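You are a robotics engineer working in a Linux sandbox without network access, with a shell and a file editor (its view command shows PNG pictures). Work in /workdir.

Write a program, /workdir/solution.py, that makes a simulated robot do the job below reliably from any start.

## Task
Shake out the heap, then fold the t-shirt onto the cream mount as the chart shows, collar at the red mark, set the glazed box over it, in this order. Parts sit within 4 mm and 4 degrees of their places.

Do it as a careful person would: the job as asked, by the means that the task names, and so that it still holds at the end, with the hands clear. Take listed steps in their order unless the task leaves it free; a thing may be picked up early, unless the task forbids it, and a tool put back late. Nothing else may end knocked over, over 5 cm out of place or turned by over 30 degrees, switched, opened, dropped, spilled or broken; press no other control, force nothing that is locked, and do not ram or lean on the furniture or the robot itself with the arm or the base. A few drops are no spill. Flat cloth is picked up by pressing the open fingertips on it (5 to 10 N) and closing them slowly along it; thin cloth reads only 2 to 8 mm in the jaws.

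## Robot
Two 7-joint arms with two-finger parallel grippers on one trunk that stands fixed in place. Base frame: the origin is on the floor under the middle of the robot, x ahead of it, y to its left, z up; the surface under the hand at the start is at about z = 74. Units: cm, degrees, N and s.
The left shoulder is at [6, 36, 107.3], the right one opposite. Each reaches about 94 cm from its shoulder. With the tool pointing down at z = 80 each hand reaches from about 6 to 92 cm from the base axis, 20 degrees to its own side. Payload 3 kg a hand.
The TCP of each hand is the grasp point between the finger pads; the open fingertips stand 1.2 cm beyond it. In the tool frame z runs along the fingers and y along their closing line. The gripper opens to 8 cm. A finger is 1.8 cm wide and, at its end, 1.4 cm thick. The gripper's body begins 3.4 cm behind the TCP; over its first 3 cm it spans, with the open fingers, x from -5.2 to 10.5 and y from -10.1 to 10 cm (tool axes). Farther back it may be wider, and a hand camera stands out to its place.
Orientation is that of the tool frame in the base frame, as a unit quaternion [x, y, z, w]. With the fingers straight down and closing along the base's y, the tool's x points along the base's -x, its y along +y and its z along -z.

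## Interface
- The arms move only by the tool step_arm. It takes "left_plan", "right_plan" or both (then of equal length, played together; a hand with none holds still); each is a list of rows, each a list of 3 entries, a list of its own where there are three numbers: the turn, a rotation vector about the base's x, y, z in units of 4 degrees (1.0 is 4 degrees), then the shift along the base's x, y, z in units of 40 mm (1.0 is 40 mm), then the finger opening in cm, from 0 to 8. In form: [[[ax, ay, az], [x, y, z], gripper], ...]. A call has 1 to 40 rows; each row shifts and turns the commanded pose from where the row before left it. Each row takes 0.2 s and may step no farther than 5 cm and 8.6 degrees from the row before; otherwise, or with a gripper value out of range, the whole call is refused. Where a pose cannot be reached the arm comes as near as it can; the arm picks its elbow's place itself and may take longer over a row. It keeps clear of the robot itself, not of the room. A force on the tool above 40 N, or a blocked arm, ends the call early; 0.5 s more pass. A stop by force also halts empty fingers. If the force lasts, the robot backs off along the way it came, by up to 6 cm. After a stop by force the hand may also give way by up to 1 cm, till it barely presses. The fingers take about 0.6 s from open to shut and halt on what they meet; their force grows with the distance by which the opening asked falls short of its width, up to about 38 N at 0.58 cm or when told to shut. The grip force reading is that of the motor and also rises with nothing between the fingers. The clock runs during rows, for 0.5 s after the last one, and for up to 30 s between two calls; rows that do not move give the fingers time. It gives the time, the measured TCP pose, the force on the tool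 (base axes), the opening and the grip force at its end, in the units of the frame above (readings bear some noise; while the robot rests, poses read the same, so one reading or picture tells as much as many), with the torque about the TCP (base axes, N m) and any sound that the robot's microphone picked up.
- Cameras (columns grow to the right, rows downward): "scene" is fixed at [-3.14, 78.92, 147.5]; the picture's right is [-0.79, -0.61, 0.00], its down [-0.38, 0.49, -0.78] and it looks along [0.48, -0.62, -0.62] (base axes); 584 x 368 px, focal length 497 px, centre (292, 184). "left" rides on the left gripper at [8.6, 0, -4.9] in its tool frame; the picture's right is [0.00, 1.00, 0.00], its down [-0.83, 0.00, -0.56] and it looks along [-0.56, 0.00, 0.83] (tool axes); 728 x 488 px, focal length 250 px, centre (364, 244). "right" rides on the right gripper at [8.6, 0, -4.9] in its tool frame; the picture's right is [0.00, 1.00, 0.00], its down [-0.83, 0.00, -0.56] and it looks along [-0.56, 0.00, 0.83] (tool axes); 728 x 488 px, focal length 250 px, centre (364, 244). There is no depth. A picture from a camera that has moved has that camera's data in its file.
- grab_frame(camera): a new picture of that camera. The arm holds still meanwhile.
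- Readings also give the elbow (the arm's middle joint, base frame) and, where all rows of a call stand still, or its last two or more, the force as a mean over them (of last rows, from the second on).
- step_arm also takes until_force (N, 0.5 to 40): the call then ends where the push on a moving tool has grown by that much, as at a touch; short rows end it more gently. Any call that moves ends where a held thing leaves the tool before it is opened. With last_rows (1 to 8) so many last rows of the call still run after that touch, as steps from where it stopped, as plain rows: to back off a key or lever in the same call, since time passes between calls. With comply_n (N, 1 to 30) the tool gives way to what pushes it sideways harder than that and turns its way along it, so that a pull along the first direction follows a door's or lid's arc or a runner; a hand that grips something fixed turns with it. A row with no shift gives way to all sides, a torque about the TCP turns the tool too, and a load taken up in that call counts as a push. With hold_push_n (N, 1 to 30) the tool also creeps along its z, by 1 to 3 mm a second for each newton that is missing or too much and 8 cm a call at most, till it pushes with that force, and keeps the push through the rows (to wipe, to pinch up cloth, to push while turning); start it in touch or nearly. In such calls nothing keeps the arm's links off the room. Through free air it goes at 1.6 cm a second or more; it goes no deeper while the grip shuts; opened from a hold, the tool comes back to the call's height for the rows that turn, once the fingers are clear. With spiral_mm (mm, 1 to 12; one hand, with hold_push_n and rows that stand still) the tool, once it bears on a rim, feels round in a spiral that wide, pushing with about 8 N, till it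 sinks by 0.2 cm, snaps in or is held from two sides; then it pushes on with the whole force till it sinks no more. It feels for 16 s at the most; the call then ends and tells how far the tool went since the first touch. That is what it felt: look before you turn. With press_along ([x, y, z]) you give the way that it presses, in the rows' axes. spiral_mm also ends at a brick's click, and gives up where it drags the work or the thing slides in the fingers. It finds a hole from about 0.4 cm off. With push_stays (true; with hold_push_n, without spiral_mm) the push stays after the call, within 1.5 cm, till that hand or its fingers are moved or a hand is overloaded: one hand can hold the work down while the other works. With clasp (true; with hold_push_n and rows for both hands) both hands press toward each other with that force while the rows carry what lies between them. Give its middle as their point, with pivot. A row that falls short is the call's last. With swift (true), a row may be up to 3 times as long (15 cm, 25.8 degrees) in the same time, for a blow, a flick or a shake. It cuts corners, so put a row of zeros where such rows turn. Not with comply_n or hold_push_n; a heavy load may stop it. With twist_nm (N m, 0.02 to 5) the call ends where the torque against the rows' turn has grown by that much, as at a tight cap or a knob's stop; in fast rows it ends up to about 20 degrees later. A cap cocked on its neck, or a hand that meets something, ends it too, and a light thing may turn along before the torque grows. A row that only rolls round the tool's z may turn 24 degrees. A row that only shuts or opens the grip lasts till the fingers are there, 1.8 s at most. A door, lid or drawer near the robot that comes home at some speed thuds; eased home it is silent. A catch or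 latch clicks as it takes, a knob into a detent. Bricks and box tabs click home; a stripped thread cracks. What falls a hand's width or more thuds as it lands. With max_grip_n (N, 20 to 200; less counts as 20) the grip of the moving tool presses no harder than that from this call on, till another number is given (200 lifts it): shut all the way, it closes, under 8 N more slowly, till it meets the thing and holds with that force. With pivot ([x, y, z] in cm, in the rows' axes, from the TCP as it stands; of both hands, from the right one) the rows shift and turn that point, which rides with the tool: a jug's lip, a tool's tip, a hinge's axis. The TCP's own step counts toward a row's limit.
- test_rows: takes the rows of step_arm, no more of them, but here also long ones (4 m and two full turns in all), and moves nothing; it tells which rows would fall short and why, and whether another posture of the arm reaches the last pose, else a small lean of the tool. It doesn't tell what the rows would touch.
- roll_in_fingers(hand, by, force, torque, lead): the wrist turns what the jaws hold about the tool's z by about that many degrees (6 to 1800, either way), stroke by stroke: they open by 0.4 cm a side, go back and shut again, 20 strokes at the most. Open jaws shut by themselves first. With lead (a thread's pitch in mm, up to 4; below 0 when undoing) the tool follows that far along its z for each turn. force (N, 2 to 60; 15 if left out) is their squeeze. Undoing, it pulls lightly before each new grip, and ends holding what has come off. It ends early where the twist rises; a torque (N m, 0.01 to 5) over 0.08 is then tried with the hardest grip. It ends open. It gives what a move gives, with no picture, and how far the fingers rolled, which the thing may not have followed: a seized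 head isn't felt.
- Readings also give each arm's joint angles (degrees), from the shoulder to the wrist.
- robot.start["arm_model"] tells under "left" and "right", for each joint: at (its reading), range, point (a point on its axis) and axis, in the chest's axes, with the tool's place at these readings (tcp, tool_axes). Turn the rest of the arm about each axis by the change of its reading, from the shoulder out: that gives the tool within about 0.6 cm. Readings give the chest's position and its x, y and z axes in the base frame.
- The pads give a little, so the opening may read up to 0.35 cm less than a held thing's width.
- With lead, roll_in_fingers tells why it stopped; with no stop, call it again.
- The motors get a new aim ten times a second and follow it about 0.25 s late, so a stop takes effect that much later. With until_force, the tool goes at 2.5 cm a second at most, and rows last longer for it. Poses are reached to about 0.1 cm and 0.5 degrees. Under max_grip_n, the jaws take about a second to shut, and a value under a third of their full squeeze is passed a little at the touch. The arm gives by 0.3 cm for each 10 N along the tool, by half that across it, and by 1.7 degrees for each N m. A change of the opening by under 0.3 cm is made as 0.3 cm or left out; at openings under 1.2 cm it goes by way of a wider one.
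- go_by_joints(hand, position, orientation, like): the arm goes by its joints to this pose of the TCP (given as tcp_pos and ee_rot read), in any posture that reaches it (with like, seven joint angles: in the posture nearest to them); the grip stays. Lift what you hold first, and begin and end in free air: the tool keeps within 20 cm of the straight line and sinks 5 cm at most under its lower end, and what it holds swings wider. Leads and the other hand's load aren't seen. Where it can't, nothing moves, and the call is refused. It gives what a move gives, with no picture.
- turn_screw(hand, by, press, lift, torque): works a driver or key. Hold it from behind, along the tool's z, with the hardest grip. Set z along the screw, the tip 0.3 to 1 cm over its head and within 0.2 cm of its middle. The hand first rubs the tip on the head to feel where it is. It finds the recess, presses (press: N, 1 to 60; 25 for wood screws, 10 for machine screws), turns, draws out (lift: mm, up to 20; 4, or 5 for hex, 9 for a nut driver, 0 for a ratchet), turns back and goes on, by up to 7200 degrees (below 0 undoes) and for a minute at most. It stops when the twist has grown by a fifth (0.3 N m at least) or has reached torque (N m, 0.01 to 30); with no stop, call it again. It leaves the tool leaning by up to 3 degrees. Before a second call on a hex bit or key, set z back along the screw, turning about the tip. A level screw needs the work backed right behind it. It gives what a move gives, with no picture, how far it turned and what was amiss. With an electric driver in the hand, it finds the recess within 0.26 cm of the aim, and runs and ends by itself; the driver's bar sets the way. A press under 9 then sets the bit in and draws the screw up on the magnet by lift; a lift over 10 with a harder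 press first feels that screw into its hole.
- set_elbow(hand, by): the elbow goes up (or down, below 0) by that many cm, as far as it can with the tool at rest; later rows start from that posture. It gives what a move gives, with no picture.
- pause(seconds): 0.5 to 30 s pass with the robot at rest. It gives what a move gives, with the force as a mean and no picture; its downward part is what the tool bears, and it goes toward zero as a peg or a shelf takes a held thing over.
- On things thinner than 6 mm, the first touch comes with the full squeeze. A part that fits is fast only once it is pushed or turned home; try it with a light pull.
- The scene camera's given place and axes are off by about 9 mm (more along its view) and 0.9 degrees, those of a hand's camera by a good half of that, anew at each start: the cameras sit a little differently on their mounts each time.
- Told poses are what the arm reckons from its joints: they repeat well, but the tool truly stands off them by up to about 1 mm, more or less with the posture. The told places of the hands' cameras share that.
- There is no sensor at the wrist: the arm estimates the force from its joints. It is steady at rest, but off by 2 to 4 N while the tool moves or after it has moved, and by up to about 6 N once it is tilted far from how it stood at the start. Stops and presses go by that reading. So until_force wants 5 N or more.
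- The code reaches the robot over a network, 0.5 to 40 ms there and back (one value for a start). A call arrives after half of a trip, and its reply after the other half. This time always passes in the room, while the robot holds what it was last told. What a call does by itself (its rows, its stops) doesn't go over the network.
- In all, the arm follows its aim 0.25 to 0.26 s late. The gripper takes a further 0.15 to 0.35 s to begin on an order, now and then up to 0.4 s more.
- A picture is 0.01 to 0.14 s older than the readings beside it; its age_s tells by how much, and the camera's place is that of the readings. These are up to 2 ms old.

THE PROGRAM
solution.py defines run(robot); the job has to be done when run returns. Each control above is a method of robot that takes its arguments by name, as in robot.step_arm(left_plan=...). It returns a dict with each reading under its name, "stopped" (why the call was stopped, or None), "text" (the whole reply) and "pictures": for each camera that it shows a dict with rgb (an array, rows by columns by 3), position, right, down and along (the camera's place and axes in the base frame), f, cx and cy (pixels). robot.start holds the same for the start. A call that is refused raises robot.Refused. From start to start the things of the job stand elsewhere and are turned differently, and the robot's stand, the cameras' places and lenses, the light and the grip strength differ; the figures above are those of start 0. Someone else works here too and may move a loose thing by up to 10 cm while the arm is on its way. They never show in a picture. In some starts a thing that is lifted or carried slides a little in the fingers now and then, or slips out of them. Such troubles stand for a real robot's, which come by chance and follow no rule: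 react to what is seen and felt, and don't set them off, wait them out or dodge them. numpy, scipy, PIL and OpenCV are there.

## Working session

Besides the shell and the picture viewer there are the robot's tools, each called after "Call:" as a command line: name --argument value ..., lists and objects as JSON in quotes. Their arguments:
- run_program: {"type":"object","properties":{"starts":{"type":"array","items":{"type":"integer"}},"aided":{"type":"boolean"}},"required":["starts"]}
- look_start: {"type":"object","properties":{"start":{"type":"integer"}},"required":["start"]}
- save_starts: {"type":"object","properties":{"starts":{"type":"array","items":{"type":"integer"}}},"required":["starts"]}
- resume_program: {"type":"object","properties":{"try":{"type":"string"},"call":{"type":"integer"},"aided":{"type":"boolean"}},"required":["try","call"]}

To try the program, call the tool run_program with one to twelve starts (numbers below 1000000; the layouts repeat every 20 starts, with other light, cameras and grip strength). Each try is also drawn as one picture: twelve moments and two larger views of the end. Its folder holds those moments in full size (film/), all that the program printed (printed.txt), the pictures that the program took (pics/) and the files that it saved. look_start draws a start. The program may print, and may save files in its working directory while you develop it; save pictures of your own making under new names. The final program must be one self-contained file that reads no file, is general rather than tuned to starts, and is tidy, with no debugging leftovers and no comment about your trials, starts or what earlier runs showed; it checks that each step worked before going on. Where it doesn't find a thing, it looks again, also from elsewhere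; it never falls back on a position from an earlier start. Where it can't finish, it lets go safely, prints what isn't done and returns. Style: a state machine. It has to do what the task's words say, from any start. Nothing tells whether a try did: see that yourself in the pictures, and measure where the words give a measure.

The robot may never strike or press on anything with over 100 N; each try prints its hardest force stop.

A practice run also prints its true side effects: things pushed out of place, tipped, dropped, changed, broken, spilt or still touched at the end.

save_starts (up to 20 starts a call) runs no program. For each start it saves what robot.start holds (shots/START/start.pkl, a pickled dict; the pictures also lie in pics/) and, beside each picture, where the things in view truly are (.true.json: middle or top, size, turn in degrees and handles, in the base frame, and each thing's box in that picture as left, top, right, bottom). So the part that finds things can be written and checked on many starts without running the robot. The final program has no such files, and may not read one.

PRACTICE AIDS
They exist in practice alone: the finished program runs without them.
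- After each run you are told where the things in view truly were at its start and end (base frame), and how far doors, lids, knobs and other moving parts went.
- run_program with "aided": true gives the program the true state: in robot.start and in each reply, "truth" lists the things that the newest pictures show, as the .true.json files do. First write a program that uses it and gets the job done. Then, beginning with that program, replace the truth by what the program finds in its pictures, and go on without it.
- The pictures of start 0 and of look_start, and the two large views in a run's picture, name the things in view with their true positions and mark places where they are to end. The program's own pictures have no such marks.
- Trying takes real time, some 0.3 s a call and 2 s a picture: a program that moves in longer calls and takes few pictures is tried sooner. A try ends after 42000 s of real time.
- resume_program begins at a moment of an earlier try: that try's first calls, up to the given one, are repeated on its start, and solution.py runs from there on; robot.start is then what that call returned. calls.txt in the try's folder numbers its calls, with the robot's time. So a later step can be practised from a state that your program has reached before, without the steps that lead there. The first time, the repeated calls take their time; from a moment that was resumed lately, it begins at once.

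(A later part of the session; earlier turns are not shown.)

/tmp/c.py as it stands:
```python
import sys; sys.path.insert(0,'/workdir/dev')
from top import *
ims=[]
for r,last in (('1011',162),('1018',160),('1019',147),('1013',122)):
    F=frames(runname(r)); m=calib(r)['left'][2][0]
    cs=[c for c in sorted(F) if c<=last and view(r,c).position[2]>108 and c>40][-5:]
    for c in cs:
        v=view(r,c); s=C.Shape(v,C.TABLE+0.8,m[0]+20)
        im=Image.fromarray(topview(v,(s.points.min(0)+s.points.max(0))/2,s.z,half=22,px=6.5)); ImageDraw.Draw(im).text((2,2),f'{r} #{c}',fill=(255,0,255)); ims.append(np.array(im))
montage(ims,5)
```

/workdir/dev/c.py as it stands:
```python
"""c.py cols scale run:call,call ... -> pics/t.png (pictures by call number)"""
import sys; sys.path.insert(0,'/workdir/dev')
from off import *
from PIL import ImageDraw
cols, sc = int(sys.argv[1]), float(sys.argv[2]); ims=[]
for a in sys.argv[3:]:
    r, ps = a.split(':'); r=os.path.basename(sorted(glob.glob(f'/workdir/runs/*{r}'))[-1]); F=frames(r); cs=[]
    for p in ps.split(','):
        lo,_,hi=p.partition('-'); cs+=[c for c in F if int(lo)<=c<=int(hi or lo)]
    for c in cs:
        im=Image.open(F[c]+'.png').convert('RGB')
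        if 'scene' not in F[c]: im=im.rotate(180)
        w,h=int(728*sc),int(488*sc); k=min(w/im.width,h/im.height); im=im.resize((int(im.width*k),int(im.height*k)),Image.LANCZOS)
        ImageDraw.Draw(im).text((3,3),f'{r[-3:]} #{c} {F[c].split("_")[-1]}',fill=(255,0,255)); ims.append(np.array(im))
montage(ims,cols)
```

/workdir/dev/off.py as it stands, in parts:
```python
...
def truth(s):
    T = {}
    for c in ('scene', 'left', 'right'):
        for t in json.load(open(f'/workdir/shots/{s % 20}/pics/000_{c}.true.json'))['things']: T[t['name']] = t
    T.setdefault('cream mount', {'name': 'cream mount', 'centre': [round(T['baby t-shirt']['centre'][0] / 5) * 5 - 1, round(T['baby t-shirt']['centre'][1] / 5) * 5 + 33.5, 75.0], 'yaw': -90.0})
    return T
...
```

Call:
run_program --starts '[1200,1201,1202,1203,1204,1205,1206,1207,1208,1209,1210,1211]' --aided true

```text
start 1200: the program ran to its end; ended at 200 s after 123 calls; force stops 0; side effects: none; picture: runs/028_start1200/film.png
truly, at the start (base frame, cm): baby t-shirt middle [44.9, 25.0, 77.1], its own corners (two of the hem, then the upper outer ends) [[41.8, 22.7, 74.1], [40.0, 29.7, 74.1], [41.0, 31.2, 74.1], [51.4, 20.1, 74.1]], the middle of its top edge [45.3, 29.3, 77.8], 21% lying open; glazed box middle [49.3, -11.6, 77.5], turned -11.0 degrees; cream mount middle [44.0, 58.5, 75.0], turned -90.0 degrees; box frame back middle [44.0, 58.5, 74.4], turned -90.0 degrees; folding chart middle [68.3, 25.2, 87.3], turned -90.0 degrees
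truly, at the end (base frame, cm): baby t-shirt middle [73.4, 67.4, 77.9], its own corners (two of the hem, then the upper outer ends) [[70.3, 64.8, 74.5], [68.7, 67.6, 74.6], [71.3, 68.1, 74.5], [78.7, 61.8, 78.2]], the middle of its top edge [72.5, 74.0, 74.8], 21% lying open; glazed box middle [43.9, 58.7, 78.4], turned -90.0 degrees; cream mount middle [43.9, 58.5, 75.0], turned -90.0 degrees; box frame back middle [43.9, 58.6, 74.4], turned -90.0 degrees; folding chart middle [69.2, 25.0, 87.3], turned -93.0 degrees; card tray middle [69.6, 70.5, 76.7], turned 88.0 degrees
#59 set_box: dropped at 15
[chk -3.3 -27.6 y2 t-0,0 | true -3.2 -27.6 y2 t0] #81 set_box: dropped at 23
[chk 3.4 -11.9 y-9 t-2,4 | true 3.3 -11.7 y-9 t4] clear_box [chk -0.1 0.1 y-0 t-0,0 | true -0.1 0.2 y0 t0] Done: the folded shirt lies on the mount, under the box.

start 1201: the program ran to its end; ended at 241 s after 201 calls; force stops 0; side effects: none; picture: runs/028_start1201/film.png
truly, at the start (base frame, cm): baby t-shirt middle [44.9, 26.0, 77.2], its own corners (two of the hem, then the upper outer ends) [[49.8, 29.2, 74.2], [45.7, 28.4, 74.2], [36.9, 31.4, 74.5], [48.1, 17.3, 74.1]], the middle of its top edge [36.6, 21.4, 75.0], 24% lying open; glazed box middle [43.1, -3.3, 77.5], turned -22.0 degrees; cream mount middle [44.0, 58.5, 75.0], turned -90.0 degrees; box frame back middle [44.0, 58.5, 74.4], turned -90.0 degrees; folding chart middle [72.2, 22.2, 87.3], turned -93.0 degrees
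truly, at the end (base frame, cm): baby t-shirt middle [72.4, 67.0, 77.4], its own corners (two of the hem, then the upper outer ends) [[73.7, 73.3, 74.5], [74.0, 67.6, 75.1], [64.6, 69.2, 74.6], [79.9, 68.7, 74.5]], the middle of its top edge [70.5, 63.3, 74.6], 20% lying open; glazed box middle [51.4, 52.6, 81.2], turned -105.0 degrees; cream mount middle [44.0, 58.5, 75.0], turned -90.0 degrees; folding chart middle [72.3, 22.2, 87.3], turned -94.0 degrees; box frame back middle [44.0, 58.5, 74.4], turned -90.0 degrees; card tray middle [71.9, 63.1, 76.7], turned 82.0 degrees
#59 set_box: stopped in row 7 (left hand): the held thing left the tool; the commanded p
[chk -3.1 -28.6 y0 t-0,0 | true -3.2 -28.7 y0 t0] #81 set_box: dropped at 27
#95 check_box: the views of the box do not agree
#106 check_box: the views of the box do not agree
#117 check_box: the views of the box do not agree
#128 check_box: the views of the box do not agree
#139 check_box: the views of the box do not agree
#150 check_box: the views of the box do not agree
#161 check_box: the views of the box do not agree
#172 check_box: the views of the box do not agree
#185 check_box: the views of the box do not agree
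#198 check_box: the views of the box do not agree
Not done: the box is not set over the shirt.

start 1202: the program ran to its end; ended at 252 s after 199 calls; force stops 0; side effects: none; picture: runs/028_start1202/film.png
truly, at the start (base frame, cm): baby t-shirt middle [49.9, 31.0, 77.2], its own corners (two of the hem, then the upper outer ends) [[54.8, 34.2, 74.2], [50.7, 33.4, 74.2], [41.9, 36.4, 74.5], [53.1, 22.3, 74.1]], the middle of its top edge [41.6, 26.4, 75.0], 24% lying open; glazed box middle [42.8, -3.2, 77.5], turned -12.0 degrees; cream mount middle [49.0, 63.5, 75.0], turned -90.0 degrees; box frame back middle [49.0, 63.5, 74.4], turned -90.0 degrees; folding chart middle [73.3, 26.8, 87.3], turned -89.0 degrees
truly, at the end (base frame, cm): baby t-shirt middle [73.6, 71.2, 78.8], its own corners (two of the hem, then the upper outer ends) [[75.8, 77.8, 74.6], [70.7, 74.4, 74.6], [68.3, 66.1, 77.1], [78.8, 68.9, 74.5]], the middle of its top edge [71.0, 67.0, 75.0], 19% lying open; glazed box middle [51.0, 47.5, 84.9], turned 87.0 degrees; cream mount middle [49.0, 63.5, 75.0], turned -90.0 degrees; box frame back middle [49.0, 63.5, 74.4], turned -90.0 degrees; folding chart middle [74.5, 26.2, 87.3], turned -92.0 degrees; card tray middle [76.8, 66.5, 76.7], turned 89.0 degrees
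#61 set_box: dropped at 20
[chk -3.8 -27.8 y3 t0,-0 | true -3.9 -27.7 y3 t0] #84 set_box: dropped at 31
#97 check_box: the views of the box do not agree
#108 check_box: the views of the box do not agree
#119 check_box: the views of the box do not agree
#130 check_box: the views of the box do not agree
#141 check_box: the views of the box do not agree
#152 check_box: the views of the box do not agree
#163 check_box: the views of the box do not agree
#174 check_box: the views of the box do not agree
#185 check_box: the views of the box do not agree
#196 check_box: the views of the box do not agree
Not done: the box is not set over the shirt.

start 1203: the program ran to its end; ended at 217 s after 126 calls; force stops 0; side effects: none; picture: runs/028_start1203/film.png
truly, at the start (base frame, cm): baby t-shirt middle [45.0, 25.0, 77.1], its own corners (two of the hem, then the upper outer ends) [[41.8, 22.7, 74.1], [40.0, 29.7, 74.1], [41.1, 31.1, 74.1], [51.4, 20.1, 74.1]], the middle of its top edge [45.3, 29.2, 77.8], 21% lying open; glazed box middle [43.7, 0.5, 77.5], turned -110.0 degrees; folding chart middle [71.1, 21.0, 87.3], turned -91.0 degrees; cream mount middle [44.0, 58.5, 75.0], turned -90.0 degrees; box frame back middle [44.0, 58.5, 74.4], turned -90.0 degrees
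truly, at the end (base frame, cm): baby t-shirt middle [74.4, 67.1, 78.3], its own corners (two of the hem, then the upper outer ends) [[73.1, 66.0, 74.5], [70.7, 68.1, 74.5], [71.6, 68.9, 74.5], [80.2, 63.2, 74.5]], the middle of its top edge [73.6, 72.2, 76.1], 18% lying open; glazed box middle [43.9, 58.8, 78.4], turned -90.0 degrees; cream mount middle [44.0, 58.7, 75.0], turned -90.0 degrees; box frame back middle [44.1, 58.7, 74.4], turned -90.0 degrees; card tray middle [70.3, 62.4, 76.7], turned 85.0 degrees; folding chart middle [71.1, 21.0, 87.3], turned -91.0 degrees
#51 set_box: dropped at 24
[chk -1.7 -13.7 y-1 t1,4 | true -1.6 -13.5 y-1 t4] clear_box #82 set_box: dropped at 34
[chk -1.3 -1.5 y15 t0,-0 | true -1.4 -1.5 y14 t0] clear_box [chk -0.0 0.2 y0 t0,0 | true -0.1 0.2 y0 t0] Done: the folded shirt lies on the mount, under the box.

start 1204: the program ran to its end; ended at 159 s after 94 calls; force stops 0; side effects: none; picture: runs/028_start1204/film.png
truly, at the start (base frame, cm): baby t-shirt middle [44.9, 25.0, 77.1], its own corners (two of the hem, then the upper outer ends) [[41.8, 22.7, 74.1], [40.0, 29.7, 74.1], [41.0, 31.2, 74.1], [51.4, 20.1, 74.1]], the middle of its top edge [45.3, 29.3, 77.8], 21% lying open; glazed box middle [43.8, -4.2, 77.5], turned 78.0 degrees; cream mount middle [44.0, 58.5, 75.0], turned -90.0 degrees; box frame back middle [44.0, 58.5, 74.4], turned -90.0 degrees; folding chart middle [71.5, 23.9, 87.3], turned -87.0 degrees
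truly, at the end (base frame, cm): baby t-shirt middle [73.5, 66.8, 77.8], its own corners (two of the hem, then the upper outer ends) [[69.7, 64.1, 74.6], [68.3, 67.5, 74.5], [70.8, 67.9, 74.5], [79.2, 63.4, 74.5]], the middle of its top edge [72.8, 72.5, 75.6], 20% lying open; glazed box middle [44.0, 58.5, 78.4], turned 90.0 degrees; cream mount middle [43.9, 58.6, 75.0], turned -90.0 degrees; box frame back middle [43.9, 58.6, 74.4], turned -90.0 degrees; card tray middle [70.2, 64.9, 76.7], turned 91.0 degrees; folding chart middle [71.5, 23.9, 87.3], turned -87.0 degrees
#51 set_box: dropped at 28
[chk -2.2 -11.0 y0 t2,4 | true -2.2 -10.7 y0 t4] clear_box #82 set_box: dropped at 38
[chk 0.0 -0.1 y0 t-0,-0 | true 0.0 -0.1 y0 t0] Done: the folded shirt lies on the mount, under the box.

start 1205: the program ran to its end; ended at 244 s after 143 calls; force stops 0; side effects: none; picture: runs/028_start1205/film.png
truly, at the start (base frame, cm): baby t-shirt middle [44.9, 26.0, 77.2], its own corners (two of the hem, then the upper outer ends) [[49.8, 29.2, 74.2], [45.7, 28.4, 74.2], [36.9, 31.4, 74.5], [48.1, 17.3, 74.1]], the middle of its top edge [36.6, 21.4, 75.0], 24% lying open; glazed box middle [43.0, -12.3, 77.5], turned 70.0 degrees; cream mount middle [44.0, 58.5, 75.0], turned -90.0 degrees; box frame back middle [44.0, 58.5, 74.4], turned -90.0 degrees; card tray middle [70.7, 69.5, 76.7], turned 91.0 degrees; folding chart middle [71.6, 24.3, 87.3], turned -86.0 degrees
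truly, at the end (base frame, cm): baby t-shirt middle [72.5, 66.9, 77.7], its own corners (two of the hem, then the upper outer ends) [[75.0, 73.6, 74.6], [74.0, 67.3, 75.5], [66.0, 67.5, 74.5], [79.3, 67.6, 74.5]], the middle of its top edge [70.7, 60.5, 75.8], 19% lying open; glazed box middle [44.2, 58.7, 78.4], turned 90.0 degrees; cream mount middle [44.2, 58.6, 75.0], turned -90.0 degrees; box frame back middle [44.2, 58.6, 74.4], turned -90.0 degrees; card tray middle [70.7, 69.5, 76.7], turned 91.0 degrees; folding chart middle [71.6, 24.3, 87.3], turned -86.0 degrees
#51 set_box: dropped at 30
[chk -2.4 -7.5 y4 t2,4 | true -2.1 -7.3 y3 t4] clear_box #84 set_box: dropped at 43
[chk 0.4 -0.1 y-1 t-2,0 | true 0.4 -0.1 y-1 t1] #101 clear_box: stopped in row 6 (left hand): the held thing left the tool; the commanded p
[chk 0.3 -0.7 y-0 t-0,2 | true 0.4 -0.6 y0 t2] clear_box [chk 0.1 0.2 y1 t-0,-0 | true 0.2 0.1 y0 t0] Done: the folded shirt lies on the mount, under the box.

start 1206: the program ran to its end; ended at 227 s after 126 calls; force stops 0; side effects: none; picture: runs/028_start1206/film.png
truly, at the start (base frame, cm): baby t-shirt middle [45.1, 24.0, 77.2], its own corners (two of the hem, then the upper outer ends) [[40.2, 20.8, 74.2], [44.3, 21.6, 74.2], [53.1, 18.6, 74.5], [41.9, 32.7, 74.1]], the middle of its top edge [53.4, 28.6, 75.0], 24% lying open; glazed box middle [42.6, -6.3, 77.5], turned 58.0 degrees; folding chart middle [72.5, 24.9, 87.3], turned -90.0 degrees; cream mount middle [44.0, 58.5, 75.0], turned -90.0 degrees; box frame back middle [44.0, 58.5, 74.4], turned -90.0 degrees
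truly, at the end (base frame, cm): baby t-shirt middle [72.0, 66.4, 77.8], its own corners (two of the hem, then the upper outer ends) [[69.7, 59.3, 74.6], [71.2, 65.4, 76.6], [77.3, 68.3, 74.8], [61.9, 66.1, 74.5]], the middle of its top edge [73.8, 71.9, 75.9], 21% lying open; glazed box middle [44.0, 58.8, 78.4], turned 90.0 degrees; cream mount middle [44.0, 58.6, 75.0], turned -90.0 degrees; box frame back middle [44.0, 58.6, 74.4], turned -90.0 degrees; card tray middle [69.7, 63.6, 76.7], turned 90.0 degrees; folding chart middle [72.5, 24.9, 87.3], turned -90.0 degrees
#51 set_box: dropped at 32
[chk -0.1 -2.8 y0 t0,2 | true -0.1 -2.7 y0 t2] clear_box #84 set_box: dropped at 48
[chk -0.1 -2.2 y-0 t0,2 | true -0.1 -2.2 y0 t2] clear_box [chk 0.1 0.1 y0 t0,0 | true 0.1 0.1 y0 t0] Done: the folded shirt lies on the mount, under the box.

start 1207: the program ran to its end; ended at 205 s after 125 calls; force stops 0; side effects: none; picture: runs/028_start1207/film.png
truly, at the start (base frame, cm): baby t-shirt middle [44.9, 26.0, 77.2], its own corners (two of the hem, then the upper outer ends) [[49.8, 29.3, 74.2], [45.7, 28.4, 74.2], [36.9, 31.5, 74.5], [48.1, 17.3, 74.1]], the middle of its top edge [36.6, 21.5, 75.0], 24% lying open; glazed box middle [42.6, -12.0, 77.5], turned 176.0 degrees; cream mount middle [44.0, 58.5, 75.0], turned -90.0 degrees; box frame back middle [44.0, 58.5, 74.4], turned -90.0 degrees; folding chart middle [66.0, 23.2, 87.3], turned -90.0 degrees
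truly, at the end (base frame, cm): baby t-shirt middle [72.5, 66.9, 77.5], its own corners (two of the hem, then the upper outer ends) [[73.0, 73.3, 74.6], [73.7, 68.1, 74.8], [65.8, 67.1, 74.5], [79.2, 67.4, 74.5]], the middle of its top edge [70.7, 59.2, 75.5], 20% lying open; glazed box middle [44.0, 58.7, 78.4], turned 90.0 degrees; cream mount middle [44.1, 58.7, 75.0], turned -90.0 degrees; box frame back middle [44.1, 58.6, 74.4], turned -90.0 degrees; card tray middle [73.1, 64.6, 76.7], turned 88.0 degrees; folding chart middle [67.2, 23.0, 87.3], turned -93.0 degrees
#59 set_box: dropped at 13
[chk -3.2 -27.8 y1 t0,-0 | true -3.3 -27.9 y1 t0] #83 set_box: dropped at 25
[chk 0.4 -9.8 y-3 t-1,3 | true 0.2 -9.7 y-3 t3] clear_box [chk 0.0 0.1 y-0 t0,-0 | true -0.0 0.0 y0 t0] Done: the folded shirt lies on the mount, under the box.

start 1208: the program ran to its end; ended at 659 s after 347 calls; force stops 0; side effects: none; picture: runs/028_start1208/film.png
truly, at the start (base frame, cm): baby t-shirt middle [55.1, 35.0, 77.1], its own corners (two of the hem, then the upper outer ends) [[58.2, 37.3, 74.1], [60.0, 30.3, 74.1], [58.9, 28.9, 74.1], [48.6, 39.9, 74.1]], the middle of its top edge [54.7, 30.8, 77.8], 21% lying open; glazed box middle [52.3, 9.5, 77.5], turned -157.0 degrees; cream mount middle [54.0, 68.5, 75.0], turned -90.0 degrees; box frame back middle [54.0, 68.5, 74.4], turned -90.0 degrees
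truly, at the end (base frame, cm): 
#61 set_box: dropped at 18
[chk -3.1 -27.9 y2 t-0,-0 | true -3.1 -27.8 y1 t0] #84 set_box: dropped at 29
[chk 0.8 -34.4 y7 t-0,0 | true 0.7 -34.4 y7 t178] [chk -0.2 0.0 y-0 t5,-0 | true 0.1 0.0 y0 t175] clear_box [chk 0.1 0.2 y-0 t4,-0 | true 0.3 0.2 y0 t176] clear_box [chk 0.1 -0.0 y-1 t3,-0 | true 0.4 -0.0 y-1 t176] clear_box [chk 0.0 0.0 y-1 t3,1 | true 0.3 0.1 y-1 t177] clear_box [chk -0.2 -0.0 y-2 t4,-0 | true 0.1 -0.0 y-2 t175] clear_box [chk 0.2 0.3 y-1 t3,-0 | true 0.4 0.3 y-1 t177] clear_box [chk 0.2 0.0 y-2 t3,-0 | true 0.4 0.1 y-2 t177] clear_box [chk 0.2 0.0 y-2 t2,0 | true 0.3 0.1 y-2 t177] clear_box Not done: the box is not set over the shirt.

start 1209: the program ran to its end; ended at 236 s after 134 calls; force stops 0; side effects: none; picture: runs/028_start1209/film.png
truly, at the start (base frame, cm): baby t-shirt middle [50.1, 29.0, 77.2], its own corners (two of the hem, then the upper outer ends) [[45.2, 25.8, 74.2], [49.3, 26.6, 74.2], [58.1, 23.6, 74.5], [46.9, 37.7, 74.1]], the middle of its top edge [58.4, 33.6, 75.0], 24% lying open; glazed box middle [48.0, -4.5, 77.5], turned -14.0 degrees; cream mount middle [49.0, 63.5, 75.0], turned -90.0 degrees; box frame back middle [49.0, 63.5, 74.4], turned -90.0 degrees; folding chart middle [74.9, 23.9, 87.3], turned -92.0 degrees
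truly, at the end (base frame, cm): baby t-shirt middle [72.1, 71.3, 78.9], its own corners (two of the hem, then the upper outer ends) [[68.9, 64.6, 74.5], [71.4, 71.5, 77.9], [78.0, 72.4, 74.5], [65.1, 73.5, 74.1]], the middle of its top edge [73.4, 74.4, 74.9], 17% lying open; glazed box middle [48.8, 63.7, 78.4], turned -90.0 degrees; cream mount middle [48.8, 63.5, 75.0], turned -90.0 degrees; box frame back middle [48.9, 63.5, 74.4], turned -90.0 degrees; card tray middle [78.5, 64.8, 76.7], turned 93.0 degrees; folding chart middle [74.9, 23.9, 87.3], turned -92.0 degrees
#59 set_box: dropped at 26
[chk -3.0 -14.7 y3 t1,4 | true -3.0 -14.3 y3 t4] clear_box #91 set_box: dropped at 53
[chk -0.3 -0.7 y-0 t1,1 | true -0.2 -0.6 y0 t2] clear_box [chk -0.1 0.1 y-0 t-0,-0 | true -0.1 0.1 y0 t0] Done: the folded shirt lies on the mount, under the box.

start 1210: the program ran to its end; ended at 226 s after 132 calls; force stops 0; side effects: none; picture: runs/028_start1210/film.png
truly, at the start (base frame, cm): baby t-shirt middle [45.0, 25.0, 77.1], its own corners (two of the hem, then the upper outer ends) [[41.8, 22.7, 74.1], [40.0, 29.7, 74.1], [41.1, 31.1, 74.1], [51.4, 20.1, 74.1]], the middle of its top edge [45.3, 29.2, 77.8], 21% lying open; glazed box middle [43.5, 1.8, 77.5], turned -12.0 degrees; cream mount middle [44.0, 58.5, 75.0], turned -90.0 degrees; box frame back middle [44.0, 58.5, 74.4], turned -90.0 degrees; folding chart middle [71.5, 23.3, 87.3], turned -94.0 degrees; card tray middle [70.7, 66.8, 76.7], turned 91.0 degrees
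truly, at the end (base frame, cm): baby t-shirt middle [73.5, 66.8, 77.4], its own corners (two of the hem, then the upper outer ends) [[69.6, 65.2, 74.6], [67.5, 68.1, 74.5], [70.8, 68.2, 74.5], [80.6, 62.8, 74.5]], the middle of its top edge [73.0, 72.9, 74.7], 21% lying open; glazed box middle [43.6, 58.6, 78.4], turned -91.0 degrees; cream mount middle [43.7, 58.4, 75.0], turned -91.0 degrees; box frame back middle [43.7, 58.4, 74.4], turned -91.0 degrees; card tray middle [70.7, 66.8, 76.7], turned 91.0 degrees; folding chart middle [71.5, 23.3, 87.3], turned -94.0 degrees
#59 set_box: dropped at 33
[chk 0.1 -2.0 y-1 t-0,2 | true 0.1 -1.9 y-1 t2] clear_box #91 set_box: dropped at 22
[chk -3.7 -22.2 y1 t-0,-0 | true -3.8 -22.1 y1 t0] clear_box [chk -0.2 0.1 y-1 t-0,-0 | true -0.2 0.1 y-1 t0] Done: the folded shirt lies on the mount, under the box.

start 1211: the program ran to its end; ended at 255 s after 154 calls; force stops 0; side effects: none; picture: runs/028_start1211/film.png
truly, at the start (base frame, cm): baby t-shirt middle [45.0, 30.1, 77.1], its own corners (two of the hem, then the upper outer ends) [[48.2, 32.3, 74.1], [50.0, 25.4, 74.1], [48.9, 23.9, 74.1], [38.6, 34.9, 74.1]], the middle of its top edge [44.7, 25.8, 77.8], 21% lying open; glazed box middle [47.6, -3.9, 77.5], turned 178.0 degrees; cream mount middle [44.0, 63.5, 75.0], turned -90.0 degrees; box frame back middle [44.0, 63.5, 74.4], turned -90.0 degrees
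truly, at the end (base frame, cm): baby t-shirt middle [69.8, 70.9, 77.3], its own corners (two of the hem, then the upper outer ends) [[73.6, 72.7, 74.5], [75.2, 69.9, 74.5], [72.7, 70.4, 74.5], [63.5, 77.4, 74.5]], the middle of its top edge [71.5, 65.8, 74.6], 22% lying open; glazed box middle [44.1, 63.8, 78.4], turned 90.0 degrees; cream mount middle [44.1, 63.7, 75.0], turned -90.0 degrees; box frame back middle [44.1, 63.6, 74.4], turned -90.0 degrees; card tray middle [72.7, 70.8, 76.7], turned 84.0 degrees; folding chart middle [73.1, 28.3, 87.3], turned -90.0 degrees
#59 set_box: dropped at 35
[chk 0.4 -0.4 y-3 t-1,1 | true 0.3 -0.3 y-2 t2] clear_box #91 set_box: dropped at 27
[chk -0.7 -8.1 y1 t1,2 | true -0.7 -8.0 y1 t3] clear_box #121 set_box: the box is no longer where it was seen
[chk -8.0 -61.9 y-2 t-0,-0 | true -8.1 -61.9 y-1 t0] [chk 0.1 0.2 y-0 t0,-0 | true 0.1 0.2 y0 t0] Done: the folded shirt lies on the mount, under the box.
```

```bash
cd /workdir/dev; python3 c.py 4 0.45 028_start1201:86-91 028_start1202:88-93 028_start1208:88-92 028_start1205:104-109; grep -il "sled" ../runs/*/solution.py | cut -c9-30 | tr '\n' ' '; python3 - <<'E'
from off import *
import math
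for r in sorted(glob.glob('/workdir/runs/0[12]*/log.txt'))[:0]: pass
ch={0:(68.3,25.2,-90),1:(72.2,22.2,-93),2:(73.3,26.8,-89),3:(71.1,21.0,-91),4:(71.5,23.9,-87),5:(71.6,24.3,-86),6:(72.5,24.9,-90),7:(66,23.2,-90),8:(82.7,35.9,-91),9:(74.9,23.9,-92),10:(71.5,23.4,-94),11:(73.1,28.3,-90),12:(76.2,19.3,-87),14:(75.3,31.3,-94),15:(73.5,25,-90),16:(73.1,35.3,-89),17:(69.1,21.1,-91),19:(77.4,26,-88)}
for s in range(20):
    T=truth(s); m=np.array(T['cream mount']['centre'][:2])
    c=ch.get(s) or ('folding chart' in T and (*T['folding chart']['centre'][:2],T['folding chart']['yaw']))
    if not c: continue
    a=math.radians(c[2]+90); R=np.array([[math.cos(a),math.sin(a)],[-math.sin(a),math.cos(a)]])
    print(s, (np.array(c[:2])+np.array([-9.65,21])@R-m).round(1), end='; ')
E
```

```text
006_start0/solution.py 006_start1/solution.py 006_start11/solution.p 006_start12/solution.p 006_start13/solution.p 006_start16/solution.p 006_start2/solution.py 006_start23/solution.p 006_start4/solution.py 006_start6/solution.py 006_start8/solution.py 006_start9/solution.py 0 [ 14.6 -12.3]; 1 [ 19.7 -14.8]; 2 [ 14.3 -15.9]; 3 [ 17.8 -16.3]; 4 [ 16.8 -14.1]; 5 [ 16.5 -13.9]; 6 [ 18.8 -12.6]; 7 [ 12.4 -14.3]; 8 [ 19.4 -11.4]; 9 [ 17.  -18.3]; 10 [ 19.3 -13.5]; 11 [ 19.4 -14.2]; 12 [ 16.5 -18.7]; 13 [ 16.8 -15.9]; 14 [ 18.1 -10.6]; 15 [ 19.8 -12.5]; 16 [ 19.1 -12.4]; 17 [ 15.8 -16.2]; 18 [ 17.6 -11.6]; 19 [ 18.  -11.8]; 
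```

View /workdir/pics/t.png

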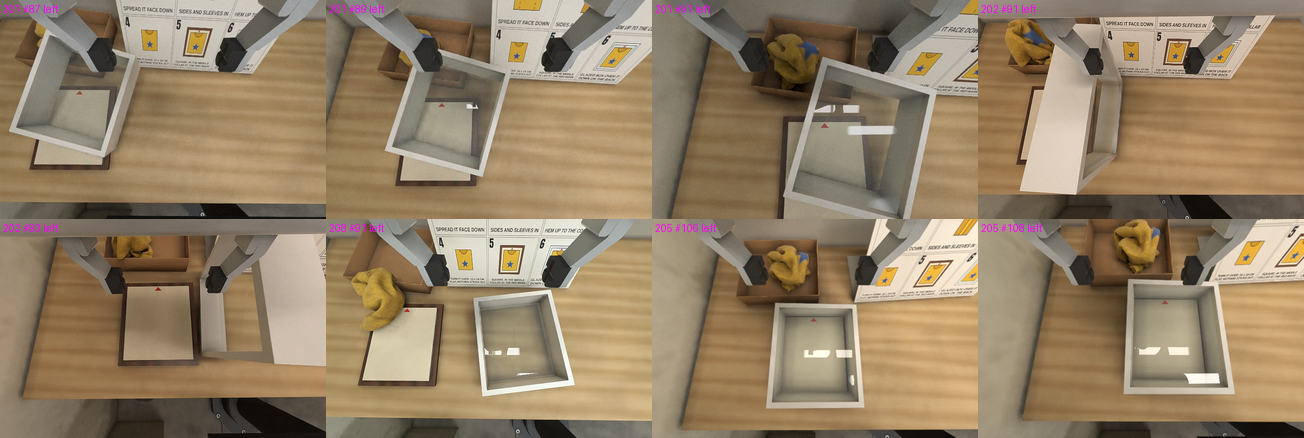

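```bash
cd /workdir; ls; wc -l src/*.py; cat src/g_box.py
```

```text
dev
pics
runs
shots
solution.py
src
src_v15
src_v18
src_v20
src_v22
src_v24
src_v25
src_v26
src_v27
start0
  101 src/a_base.py
  217 src/b_see.py
  162 src/c_cloth.py
  174 src/d_move.py
  115 src/e_job.py
  445 src/f_shirt.py
  148 src/g_box.py
   69 src/h_run.py
 1431 total

    # ---- the box

    def grip_wall(self, hand, box, facing, pitch=0.0):
        """Takes the rim in the middle of the wall that faces this way; returns the box as last seen."""
        arms = self.arms

        def grip(seen, lift, lean):
            normal = wrap(seen.yaw, 90, facing)
            outward = seen.axes @ heading(normal)
            spot = seen.place(outward * np.subtract(seen.size, BOX_WALL) / 2)
            return pose(spot, spot[2] + grip_height(pitch) + lift, normal - 90, lean, math.degrees(outward @ seen.slope))

        box = fit_rect(self.look(hand, grip(box, 5, 28), gap=4), box, sides=2)
        if not box:
            raise Trouble("the box is no longer where it was seen")
        arms.line({hand: grip(box, 3, pitch)}).still([hand]).play()
        arms.line({hand: grip(box, 0, pitch)}, step=0.7).still([hand]).still([hand], gap=0).play()
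        if abs(arms.read(hand, "finger_gap") - BOX_WALL) > 0.4:
            raise Trouble("the rim is not between the fingers")
        return box

    def slide_box(self, hand, box, route):
        """Slides the gripped box through (centre, turn from its first yaw) waypoints, tipped a little so it can't jam."""
        start, arm = self.arms.pose[hand], self.arms.pose[hand][:2] - box.centre
        here = np.append(box.centre, 0.0)
        self.arms.line({hand: start + BOX_TIP}, step=0.4)
        for centre, turn in route:
            there = np.append(centre, turn)
            rows = math.ceil(max(norm((there - here)[:2]) / 2.5, abs(there[2] - here[2]) / 7, 0.5))
            for x, y, angle in np.linspace(here, there, rows + 1)[1:]:
                xy = [x, y] + norm(arm) * heading(angle_of(arm) + angle)
                self.arms.row({hand: pose(xy, start[2], start[3] + angle, start[4]) + BOX_TIP})
            here = there
        self.arms.play()
        if self.arms.read(hand, "finger_gap") < 0.6:
            raise Trouble("the box slipped from the fingers")
        self.box = replace(box, centre=here[:2], yaw=box.yaw + here[2])

    def leave_box(self, hand, lower=0.85):
        """Lowers the box, which is still a little tipped, and lets go of it."""
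        arms = self.arms
        arms.line({hand: arms.pose[hand] - lower * BOX_TIP}, step=0.3).still([hand], gap=3.5).shift([hand], z=5, step=2.5).play()

    def park_box(self):
        """Slides the box into the far right corner, long wall to the robot: that frees the table for the shirt."""
        corner = np.array([self.back - BOX_SIZE[1] / 2 - 2, self.bay[1]])
        box, view = self.find("right", find_box, self.box.centre, 38, "box")
        self.box, askew = box, wrap(90 - box.yaw, 180)
        if box.centre[0] > corner[0] - 2.5 and box.centre[1] < corner[1] + 5:
            view = self.look("right", camera_over((self.front + 22, self.middle - 5), TABLE + 42, pitch=10))
            self.far = free_depth(view, self.front, self.right + 3, self.middle + 28)
            return self.sort_out
        if box.centre[0] > self.bay[0] + 4 or (norm(box.centre - self.bay) < 3 and abs(askew) < 10):
            box = self.grip_wall("right", box, 180)
            askew = wrap(askew, 90)
            self.slide_box("right", box, [((box.centre[0], corner[1]), askew), (corner, askew)])
        else:
            facing = wrap(box.yaw, 90, 100)
            box = self.grip_wall("right", box, facing)
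            turn = wrap(askew, 180, 135 - facing)
            clear, square = (box.centre[0], min(box.centre[1], self.bay[1] + 3)), max(0, 90 - facing)
            route = [(clear, 0), (clear, square), (self.bay, square), (self.bay, turn)]
            self.slide_box("right", box, route + [(corner, turn)] if facing + turn > 135 else route)
        self.leave_box("right")
        return self.park_box

    def fetch_box(self):
        """Slides the box out of its corner to where the left hand can take its long wall."""
        self.untwist()
        box = self.box = self.find("right", find_box, self.box.centre, 38, "box")[0]
        if box.centre[0] > self.front + 26 and box.centre[1] < self.bay[1] + 12:
            facing = wrap(box.yaw, 90, 180 if box.centre[0] > self.bay[0] + 4 else 110)
            box = self.grip_wall("right", box, facing)
            turn = 90 - facing
            route = [(self.bay, 0), (self.bay, turn), (self.bay + [-11, 3], turn), (self.bay + BOX_FETCHED, turn)]
            self.slide_box("right", box, route)
            self.leave_box("right")
        return self.set_box

    def tilted(self, foot, z, yaw, angle):
        """The left hand's pose when the box stands on its right lower edge, whose middle is at foot."""
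        rim = [0, BOX_SIZE[1] - BOX_WALL / 2, BOX_HEIGHT + grip_height(CARRY_PITCH)]
        offset = (about(UP, yaw) * about([1, 0, 0], angle)).apply(rim)
        return {"left": pose(foot + offset[:2], z + offset[2], yaw, CARRY_PITCH, angle)}

    def set_box(self):
        """Brings the box beside the mount with the left hand, and sets it over the shirt from there."""
        view = self.see_mount()
        if not self.shape.stays_on(self.mount, view):
            return self.centre_shirt
        self.travel({"right": pose((self.front + 20, self.right - 18), TABLE + 32, 20)}).play()
        self.box, _ = self.find("left", find_box, self.box.centre, 38, "box")
        box = self.grip_wall("left", self.box, wrap(self.box.yaw, 180) + 90, CARRY_PITCH)
        self.slide_box("left", box, [(self.mount.world(BOX_BESIDE), wrap(self.mount.yaw - box.yaw, 180))])
        self.hoist_box()
        return self.check_box

    def hoist_box(self):
        """The rim gives too little hold to carry the box level: it is tipped up, carried hanging and tipped down.

        Still slightly tipped, it is then stirred in a shrinking spiral, so that it drops round the mount.
        """
        arms, yaw, across, steep = self.arms, self.mount.yaw, self.mount.axes[1], 70
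        foot, seat = self.mount.world([BOX_BESIDE, (0, 0)]) - across * BOX_SIZE[1] / 2
        for angle in (4, 8, *range(13, steep, 6), steep, steep, steep):
            arms.row(self.tilted(foot, TABLE - 0.15 * min(1, angle / 8), yaw, angle))
        arms.line(self.tilted(foot, BACK_TOP + 1, yaw, steep), step=0.7)
        arms.line(self.tilted(seat + 0.3 * across, BACK_TOP + 1, yaw, steep), step=2.0).still(["left"], rows=2)
        for angle in (*range(steep, 10, -4), 8, 6, 6, 6):
            height, inward = np.interp(angle, [25, 58, steep], [-0.2, 0, 0.7]), np.interp(angle, [10, 30], [0, 0.3])
            arms.row(self.tilted(seat + inward * across, BACK_TOP + height, yaw, angle))
        for share in np.linspace(0, 1, 20):
            arms.row(self.tilted(seat + (0.5 - 0.35 * share) * heading(-90 + 855 * share), BACK_TOP - 0.2, yaw, 6))
        arms.row(self.tilted(seat + 0.2 * across, BACK_TOP - 0.2, yaw, 6)).play_or_back_out("left")
        for angle in (4.5, 3, 2, 1.5, 1, 0.4, 0.4):
            arms.row(self.tilted(seat + 0.2 * across, BACK_TOP - 0.2 * angle / 6, yaw, angle))
        with suppress(Trouble):  # a touch ends it; check_box tells what it rests on
            arms.send(until_force=18)
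        self.box = replace(self.box, centre=self.mount.centre)
        self.leave_box("left", lower=0)

    def check_box(self):
        """Measures the rim: the box is set where it stands level on the back, round the mount and the unmoved shirt."""
        box, _ = self.find("left", lambda view: find_box(view, BACK_TOP, sides=2), self.box.centre, 36, "box")
        views = [self.look("left", camera_over(box.centre + offset, box.z + 24)) for offset in ((-4, 8), (4, 0), (-4, -8))]
        share, box = max((fit_rim(views, replace(box, yaw=wrap(box.yaw + turn, 180))) for turn in (0, 90)), key=lambda fit: fit[0])
        if share < 0.6:
            raise Trouble("the views of the box do not agree")
        self.box, mount = box, self.mount
        raised = box.z + np.abs(box.slope) @ BOX_SIZE / 2 - BOX_HEIGHT - BACK_TOP
        if norm(box.centre - mount.centre) < 0.8 and abs(box.yaw - mount.yaw) < 3 and raised < 0.35:
            return None if self.shape.stays_on(mount, views[1]) else self.clear_box
        return self.clear_box if mount.holds(box.world(box.border(24)[0]), margin=2.5).any() else self.set_box

    def clear_box(self):
        """Takes the box off the mount, so that the shirt can be checked: tips it up and slides it away on its lower edge."""
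        arms, mount = self.arms, self.mount
        box = self.grip_wall("left", self.box, self.box.yaw + 90, CARRY_PITCH)
        foot = box.place((0, BOX_HEIGHT * box.slope[1] - BOX_SIZE[1] / 2)) - BOX_HEIGHT * UP
        angle, edge = max(17, math.degrees(box.slope[1]) + 7), mount.axes[1] * BOX_SIZE[1] / 2
        arms.line(self.tilted(foot[:2], foot[2], box.yaw, angle), step=0.8)
        arms.line(self.tilted(mount.world(BOX_BESIDE) - edge, TABLE, mount.yaw, angle), step=1.5, turn=2)
        arms.line(self.tilted(mount.world(BOX_BESIDE) - edge, TABLE, mount.yaw, 2), step=1.2)
        arms.line(self.tilted(self.bay + BOX_FETCHED - edge, TABLE, mount.yaw, 2), step=2.5).play()
        self.box, self.nudges = Rect(self.bay + BOX_FETCHED, mount.yaw, BOX_SIZE, TABLE + BOX_HEIGHT), 0
        self.leave_box("left")
        return self.centre_shirt
```

```bash
cd /workdir; cat src/a_base.py src/h_run.py; cat dev/exp_d.py; cat dev/mk.sh
```

```text
"""Shake out a t-shirt, fold it onto the mount of a box frame and set the glazed box over it.

Units are cm, degrees, N and s, in the base frame. The shirt is spread face down on the table, with
its collar toward the robot. Its sides are folded in, and its upper half is turned over onto the
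lower one, which leaves it face up as the chart shows. Then it is drawn onto the mount.
"""
import math
from collections import Counter
from contextlib import suppress
from dataclasses import dataclass, replace
from itertools import permutations, product

import cv2
import numpy as np
from scipy.ndimage import binary_dilation, binary_fill_holes, distance_transform_edt, gaussian_filter, map_coordinates
from scipy.optimize import least_squares
from scipy.spatial.transform import Rotation as Rot
from scipy.stats import theilslopes

HANDS = ("left", "right")
SIDE = {"left": 1, "right": -1}
OTHER = {"left": "right", "right": "left"}
SHOULDER = {hand: np.array([6.0, 36.0 * side, 107.3]) for hand, side in SIDE.items()}
UP = np.array([0.0, 0.0, 1.0])

TABLE = 74.0
BACK_TOP = TABLE + 0.9
MOUNT_TOP = TABLE + 1.5
MOUNT_SIZE = (22.0, 19.0)
BOX_SIZE = (24.8, 21.8)
BOX_HEIGHT = 7.0
BOX_WALL = 1.2


class Trouble(Exception):
    """A step did not work."""


# ---------------------------------------------------------------- geometry

def about(axis, angle):
    return Rot.from_rotvec(np.asarray(axis, float) / np.linalg.norm(axis) * angle, degrees=True)


def tool(yaw=0.0, pitch=0.0, roll=0.0):
    """Fingers down, camera toward the robot. Pitch swings the tips to -x, roll to +y; then yaw."""
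    return Rot.from_euler("ZXY", [yaw, roll, pitch], degrees=True) * Rot.from_quat([0, 1, 0, 0])


def heading(angle):
    return np.array([math.cos(math.radians(angle)), math.sin(math.radians(angle))])


def angle_of(v):
    return math.degrees(math.atan2(v[1], v[0]))


def wrap(angle, period=360.0, near=0.0):
    return (angle - near + period / 2) % period - period / 2 + near


def norm(v):
    return np.linalg.norm(v, axis=-1)


def at(xy, z):
    xy = np.asarray(xy, float)[..., :2]
    return np.concatenate([xy, np.full(xy.shape[:-1], z)[..., None]], axis=-1)


@dataclass
class Rect:
    """A rectangle whose first side runs along yaw; slope is how it rises along its two sides."""
    centre: np.ndarray
    yaw: float
    size: tuple
    z: float
    slope: tuple = (0.0, 0.0)

    @property
    def axes(self):
        return np.array([heading(self.yaw), heading(self.yaw + 90)])

    def world(self, local):
        return self.centre + np.asarray(local, float) @ self.axes

    def local(self, points):
        return (np.asarray(points, float)[..., :2] - self.centre) @ self.axes.T

    def place(self, local):
        """Points of the rectangle's plane, with their heights."""
        return at(self.world(local), self.z + np.dot(local, self.slope))

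    def holds(self, points, margin=0.0):
        return (np.abs(self.local(points)) < np.array(self.size) / 2 + margin).all(axis=-1)

    def border(self, count):
        """Points along the four sides and their outward normals, in the rectangle's own axes."""
        half, along = np.array(self.size) / 2, np.linspace(-0.88, 0.88, count)[:, None]
        normals = np.array([[1.0, 0], [0, 1], [-1, 0], [0, -1]])
        return np.vstack([(n + along * n[::-1]) * half for n in normals]), np.repeat(normals, count, axis=0)

    # ---- when a step has failed

    def release_all(self):
        """Puts down the cloth that the hands hold, over the table, and takes them up and apart."""
        arms = self.arms
        arms.forget()
        shut = [hand for hand in HANDS if arms.gap[hand] == 0]
        drop = min((arms.pose[hand][2] for hand in shut), default=0) - MOUNT_TOP - 2.5
        if drop > 5 and any(0.08 < arms.read(hand, "finger_gap") < 0.75 for hand in shut):
            with suppress(Trouble):
                arms.shift(shut, step=4.5, x=self.front + 16 - np.mean([arms.pose[hand][0] for hand in shut]), z=-drop).send()
        arms.still(HANDS, gap=3.5).shift(HANDS, step=1.5, z=2.5)
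        self.withdraw(HANDS)
        for hand in sorted(HANDS, key=lambda hand: -arms.pose[hand][0]):  # where one arm is stuck, both stop
            self.withdraw([hand])

    def withdraw(self, hands):
        """Takes the hands up and to their own sides."""
        arms = self.arms
        arms.line({hand: within_reach(hand, moved(arms.pose[hand], z=max(0.0, TABLE + 14 - arms.pose[hand][2]))) for hand in hands}, step=3)
        aside = {hand: SIDE[hand] * np.clip(20 + (self.middle - arms.pose[hand][1]) * SIDE[hand], 0, 25) for hand in hands}
        arms.line({hand: within_reach(hand, moved(arms.pose[hand], y=y)) for hand, y in aside.items()}, step=4.9).send()

    def recover(self, state):
        """Frees the hands; returns the state from which to go on after this one has failed."""
        for step in (self.release_all, self.untwist):
            with suppress(Trouble):
                step()
        spreading = state in (self.shake_out, self.spread, self.lay_by_hem, self.turn_over)
        folding = state in (self.fold_sides, self.slide_strip, self.fold_top, self.smooth_collar, self.carry_shirt)
        if (spreading or folding) and self.failed[state.__name__] % 4 == 0:  # begins anew
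            self.tail = None
            return self.sort_out
        if spreading:
            self.spreads += 1
            return self.sort_out
        if state in (self.slide_strip, self.fold_top):
            return self.fold_sides
        return self.check_box if state in (self.set_box, self.clear_box) else state

    def undone(self, state):
        """What is left of the job in this state."""
        if state in (self.fetch_box, self.set_box, self.clear_box, self.check_box):
            return "the box is not set over the shirt"
        return "the shirt is not folded onto the mount, and the box is not set over it"

    def work(self):
        """Goes from state to state till the job is done, or till trying on is of no use."""
        state, visits = self.survey, Counter()
        while state:
            name = state.__name__
            visits[name] += 1
            worn_out = self.pinches >= MOST_PINCHES and state == self.sort_out
            if worn_out or self.failed[name] >= MOST_FAILURES or visits[name] > MOST_VISITS.get(name, 40):
                print(f"Not done: {self.undone(state)}.")
                return
            try:
                state = state()
                self.failed[name] = 0
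            except (Trouble, ValueError) as trouble:  # the latter where a picture holds nothing to measure
                print(f"{name}: {trouble}")
                self.failed[name] += 1
                state = self.recover(state)
        print("Done: the folded shirt lies on the mount, under the box.")


def run(robot):
    Job(robot).work()


import functools
DROPS = [[15, 23], [17, 27], [20, 31], [24, 34], [28, 38], [30, 43], [32, 48], [13, 25], [18, 29], [26, 53], [33, 22], [35, 27]][START % 12]
BOXONLY = True
fmt = lambda v: "(%.1f %.1f y%.0f)" % (*v.centre, v.yaw)
_pob = Arms.play_or_back_out


def dropping(self, hand):
    if not DROPS:
        return _pob(self, hand)
    r = DROPS.pop(0)
    self.rows = [(p, {**g, hand: 4.0} if i >= r - 2 else g) for i, (p, g) in enumerate(self.rows[:r + 2])]
    self.gap = self.rows[-1][1]
    self.send()
    raise Trouble("dropped at %d" % r)


Arms.play_or_back_out = dropping


class Stub:
    def stays_on(self, *a):
        return True


class Dev(Job):
    def shake_out(self):
        if not BOXONLY:
            return super().shake_out()
        m, a, hc = self.mount.centre, self.arms, self.shape.centre
        self.travel({"left": pose(hc, 90, 0)}, gap=6).line({"left": pose(hc, 77.5, 0)}, step=4).still(["left"], gap=0)
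        far = (min(m[0] + 28, 72), m[1] + 8)
        a.line({"left": pose(hc, 112, 0)}).line({"left": pose(m + (0, 5), 112, 0)}).line({"left": pose(far, 108, 0)}).line({"left": pose(far, 87, 0)}).still(["left"], gap=6)
        a.line({"left": pose(m + (10, 0), 108, 0)}).send()
        self.shape = Stub()
        return self.fetch_box

    def centre_shirt(self):
        if not BOXONLY:
            return super().centre_shirt()
        return self.fetch_box

    def check_box(self):
        nxt = super().check_box()
        t, m = truth("glazed"), self.mount.centre
        print("[chk %.1f %.1f y%.0f t%.0f,%.0f | true %.1f %.1f y%.0f t%s]" % (*(self.box.centre - m), self.box.yaw, *np.degrees(self.box.slope), *(t["centre"][:2] - m), wrap(t["yaw"] + 90, 180), t.get("tilt")), end=" ")
        return nxt


def staged(name):
    plain = getattr(Dev, name)

    @functools.wraps(plain)
    def state(self):
        self.robot.log.write("STATE %s\n" % name)
        try:
            nxt = plain(self)
        except Trouble as e:
            print("#%d" % self.robot.calls, end=" ")
            self.robot.log.write("TROUBLE %s %s\n" % (e, hands_line(self.arms)))
            raise Trouble(str(e)[:75])
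        if name in ("clear_box",): print(name, end=" ")
        return nxt
    setattr(Dev, name, state)


for _n in "survey park_box sort_out shake_out spread lay_by_hem turn_over fold_sides slide_strip fold_top smooth_collar carry_shirt centre_shirt fetch_box set_box clear_box check_box".split():
    staged(_n)


def run(robot):
    Dev(Spy(robot)).work()
#!/bin/bash
cd /workdir; cat src/*.py dev/hooks.py dev/$1 > solution.py; python3 -m pyflakes solution.py 2>/dev/null; python3 -c "import ast;ast.parse(open('solution.py').read())"; date
```

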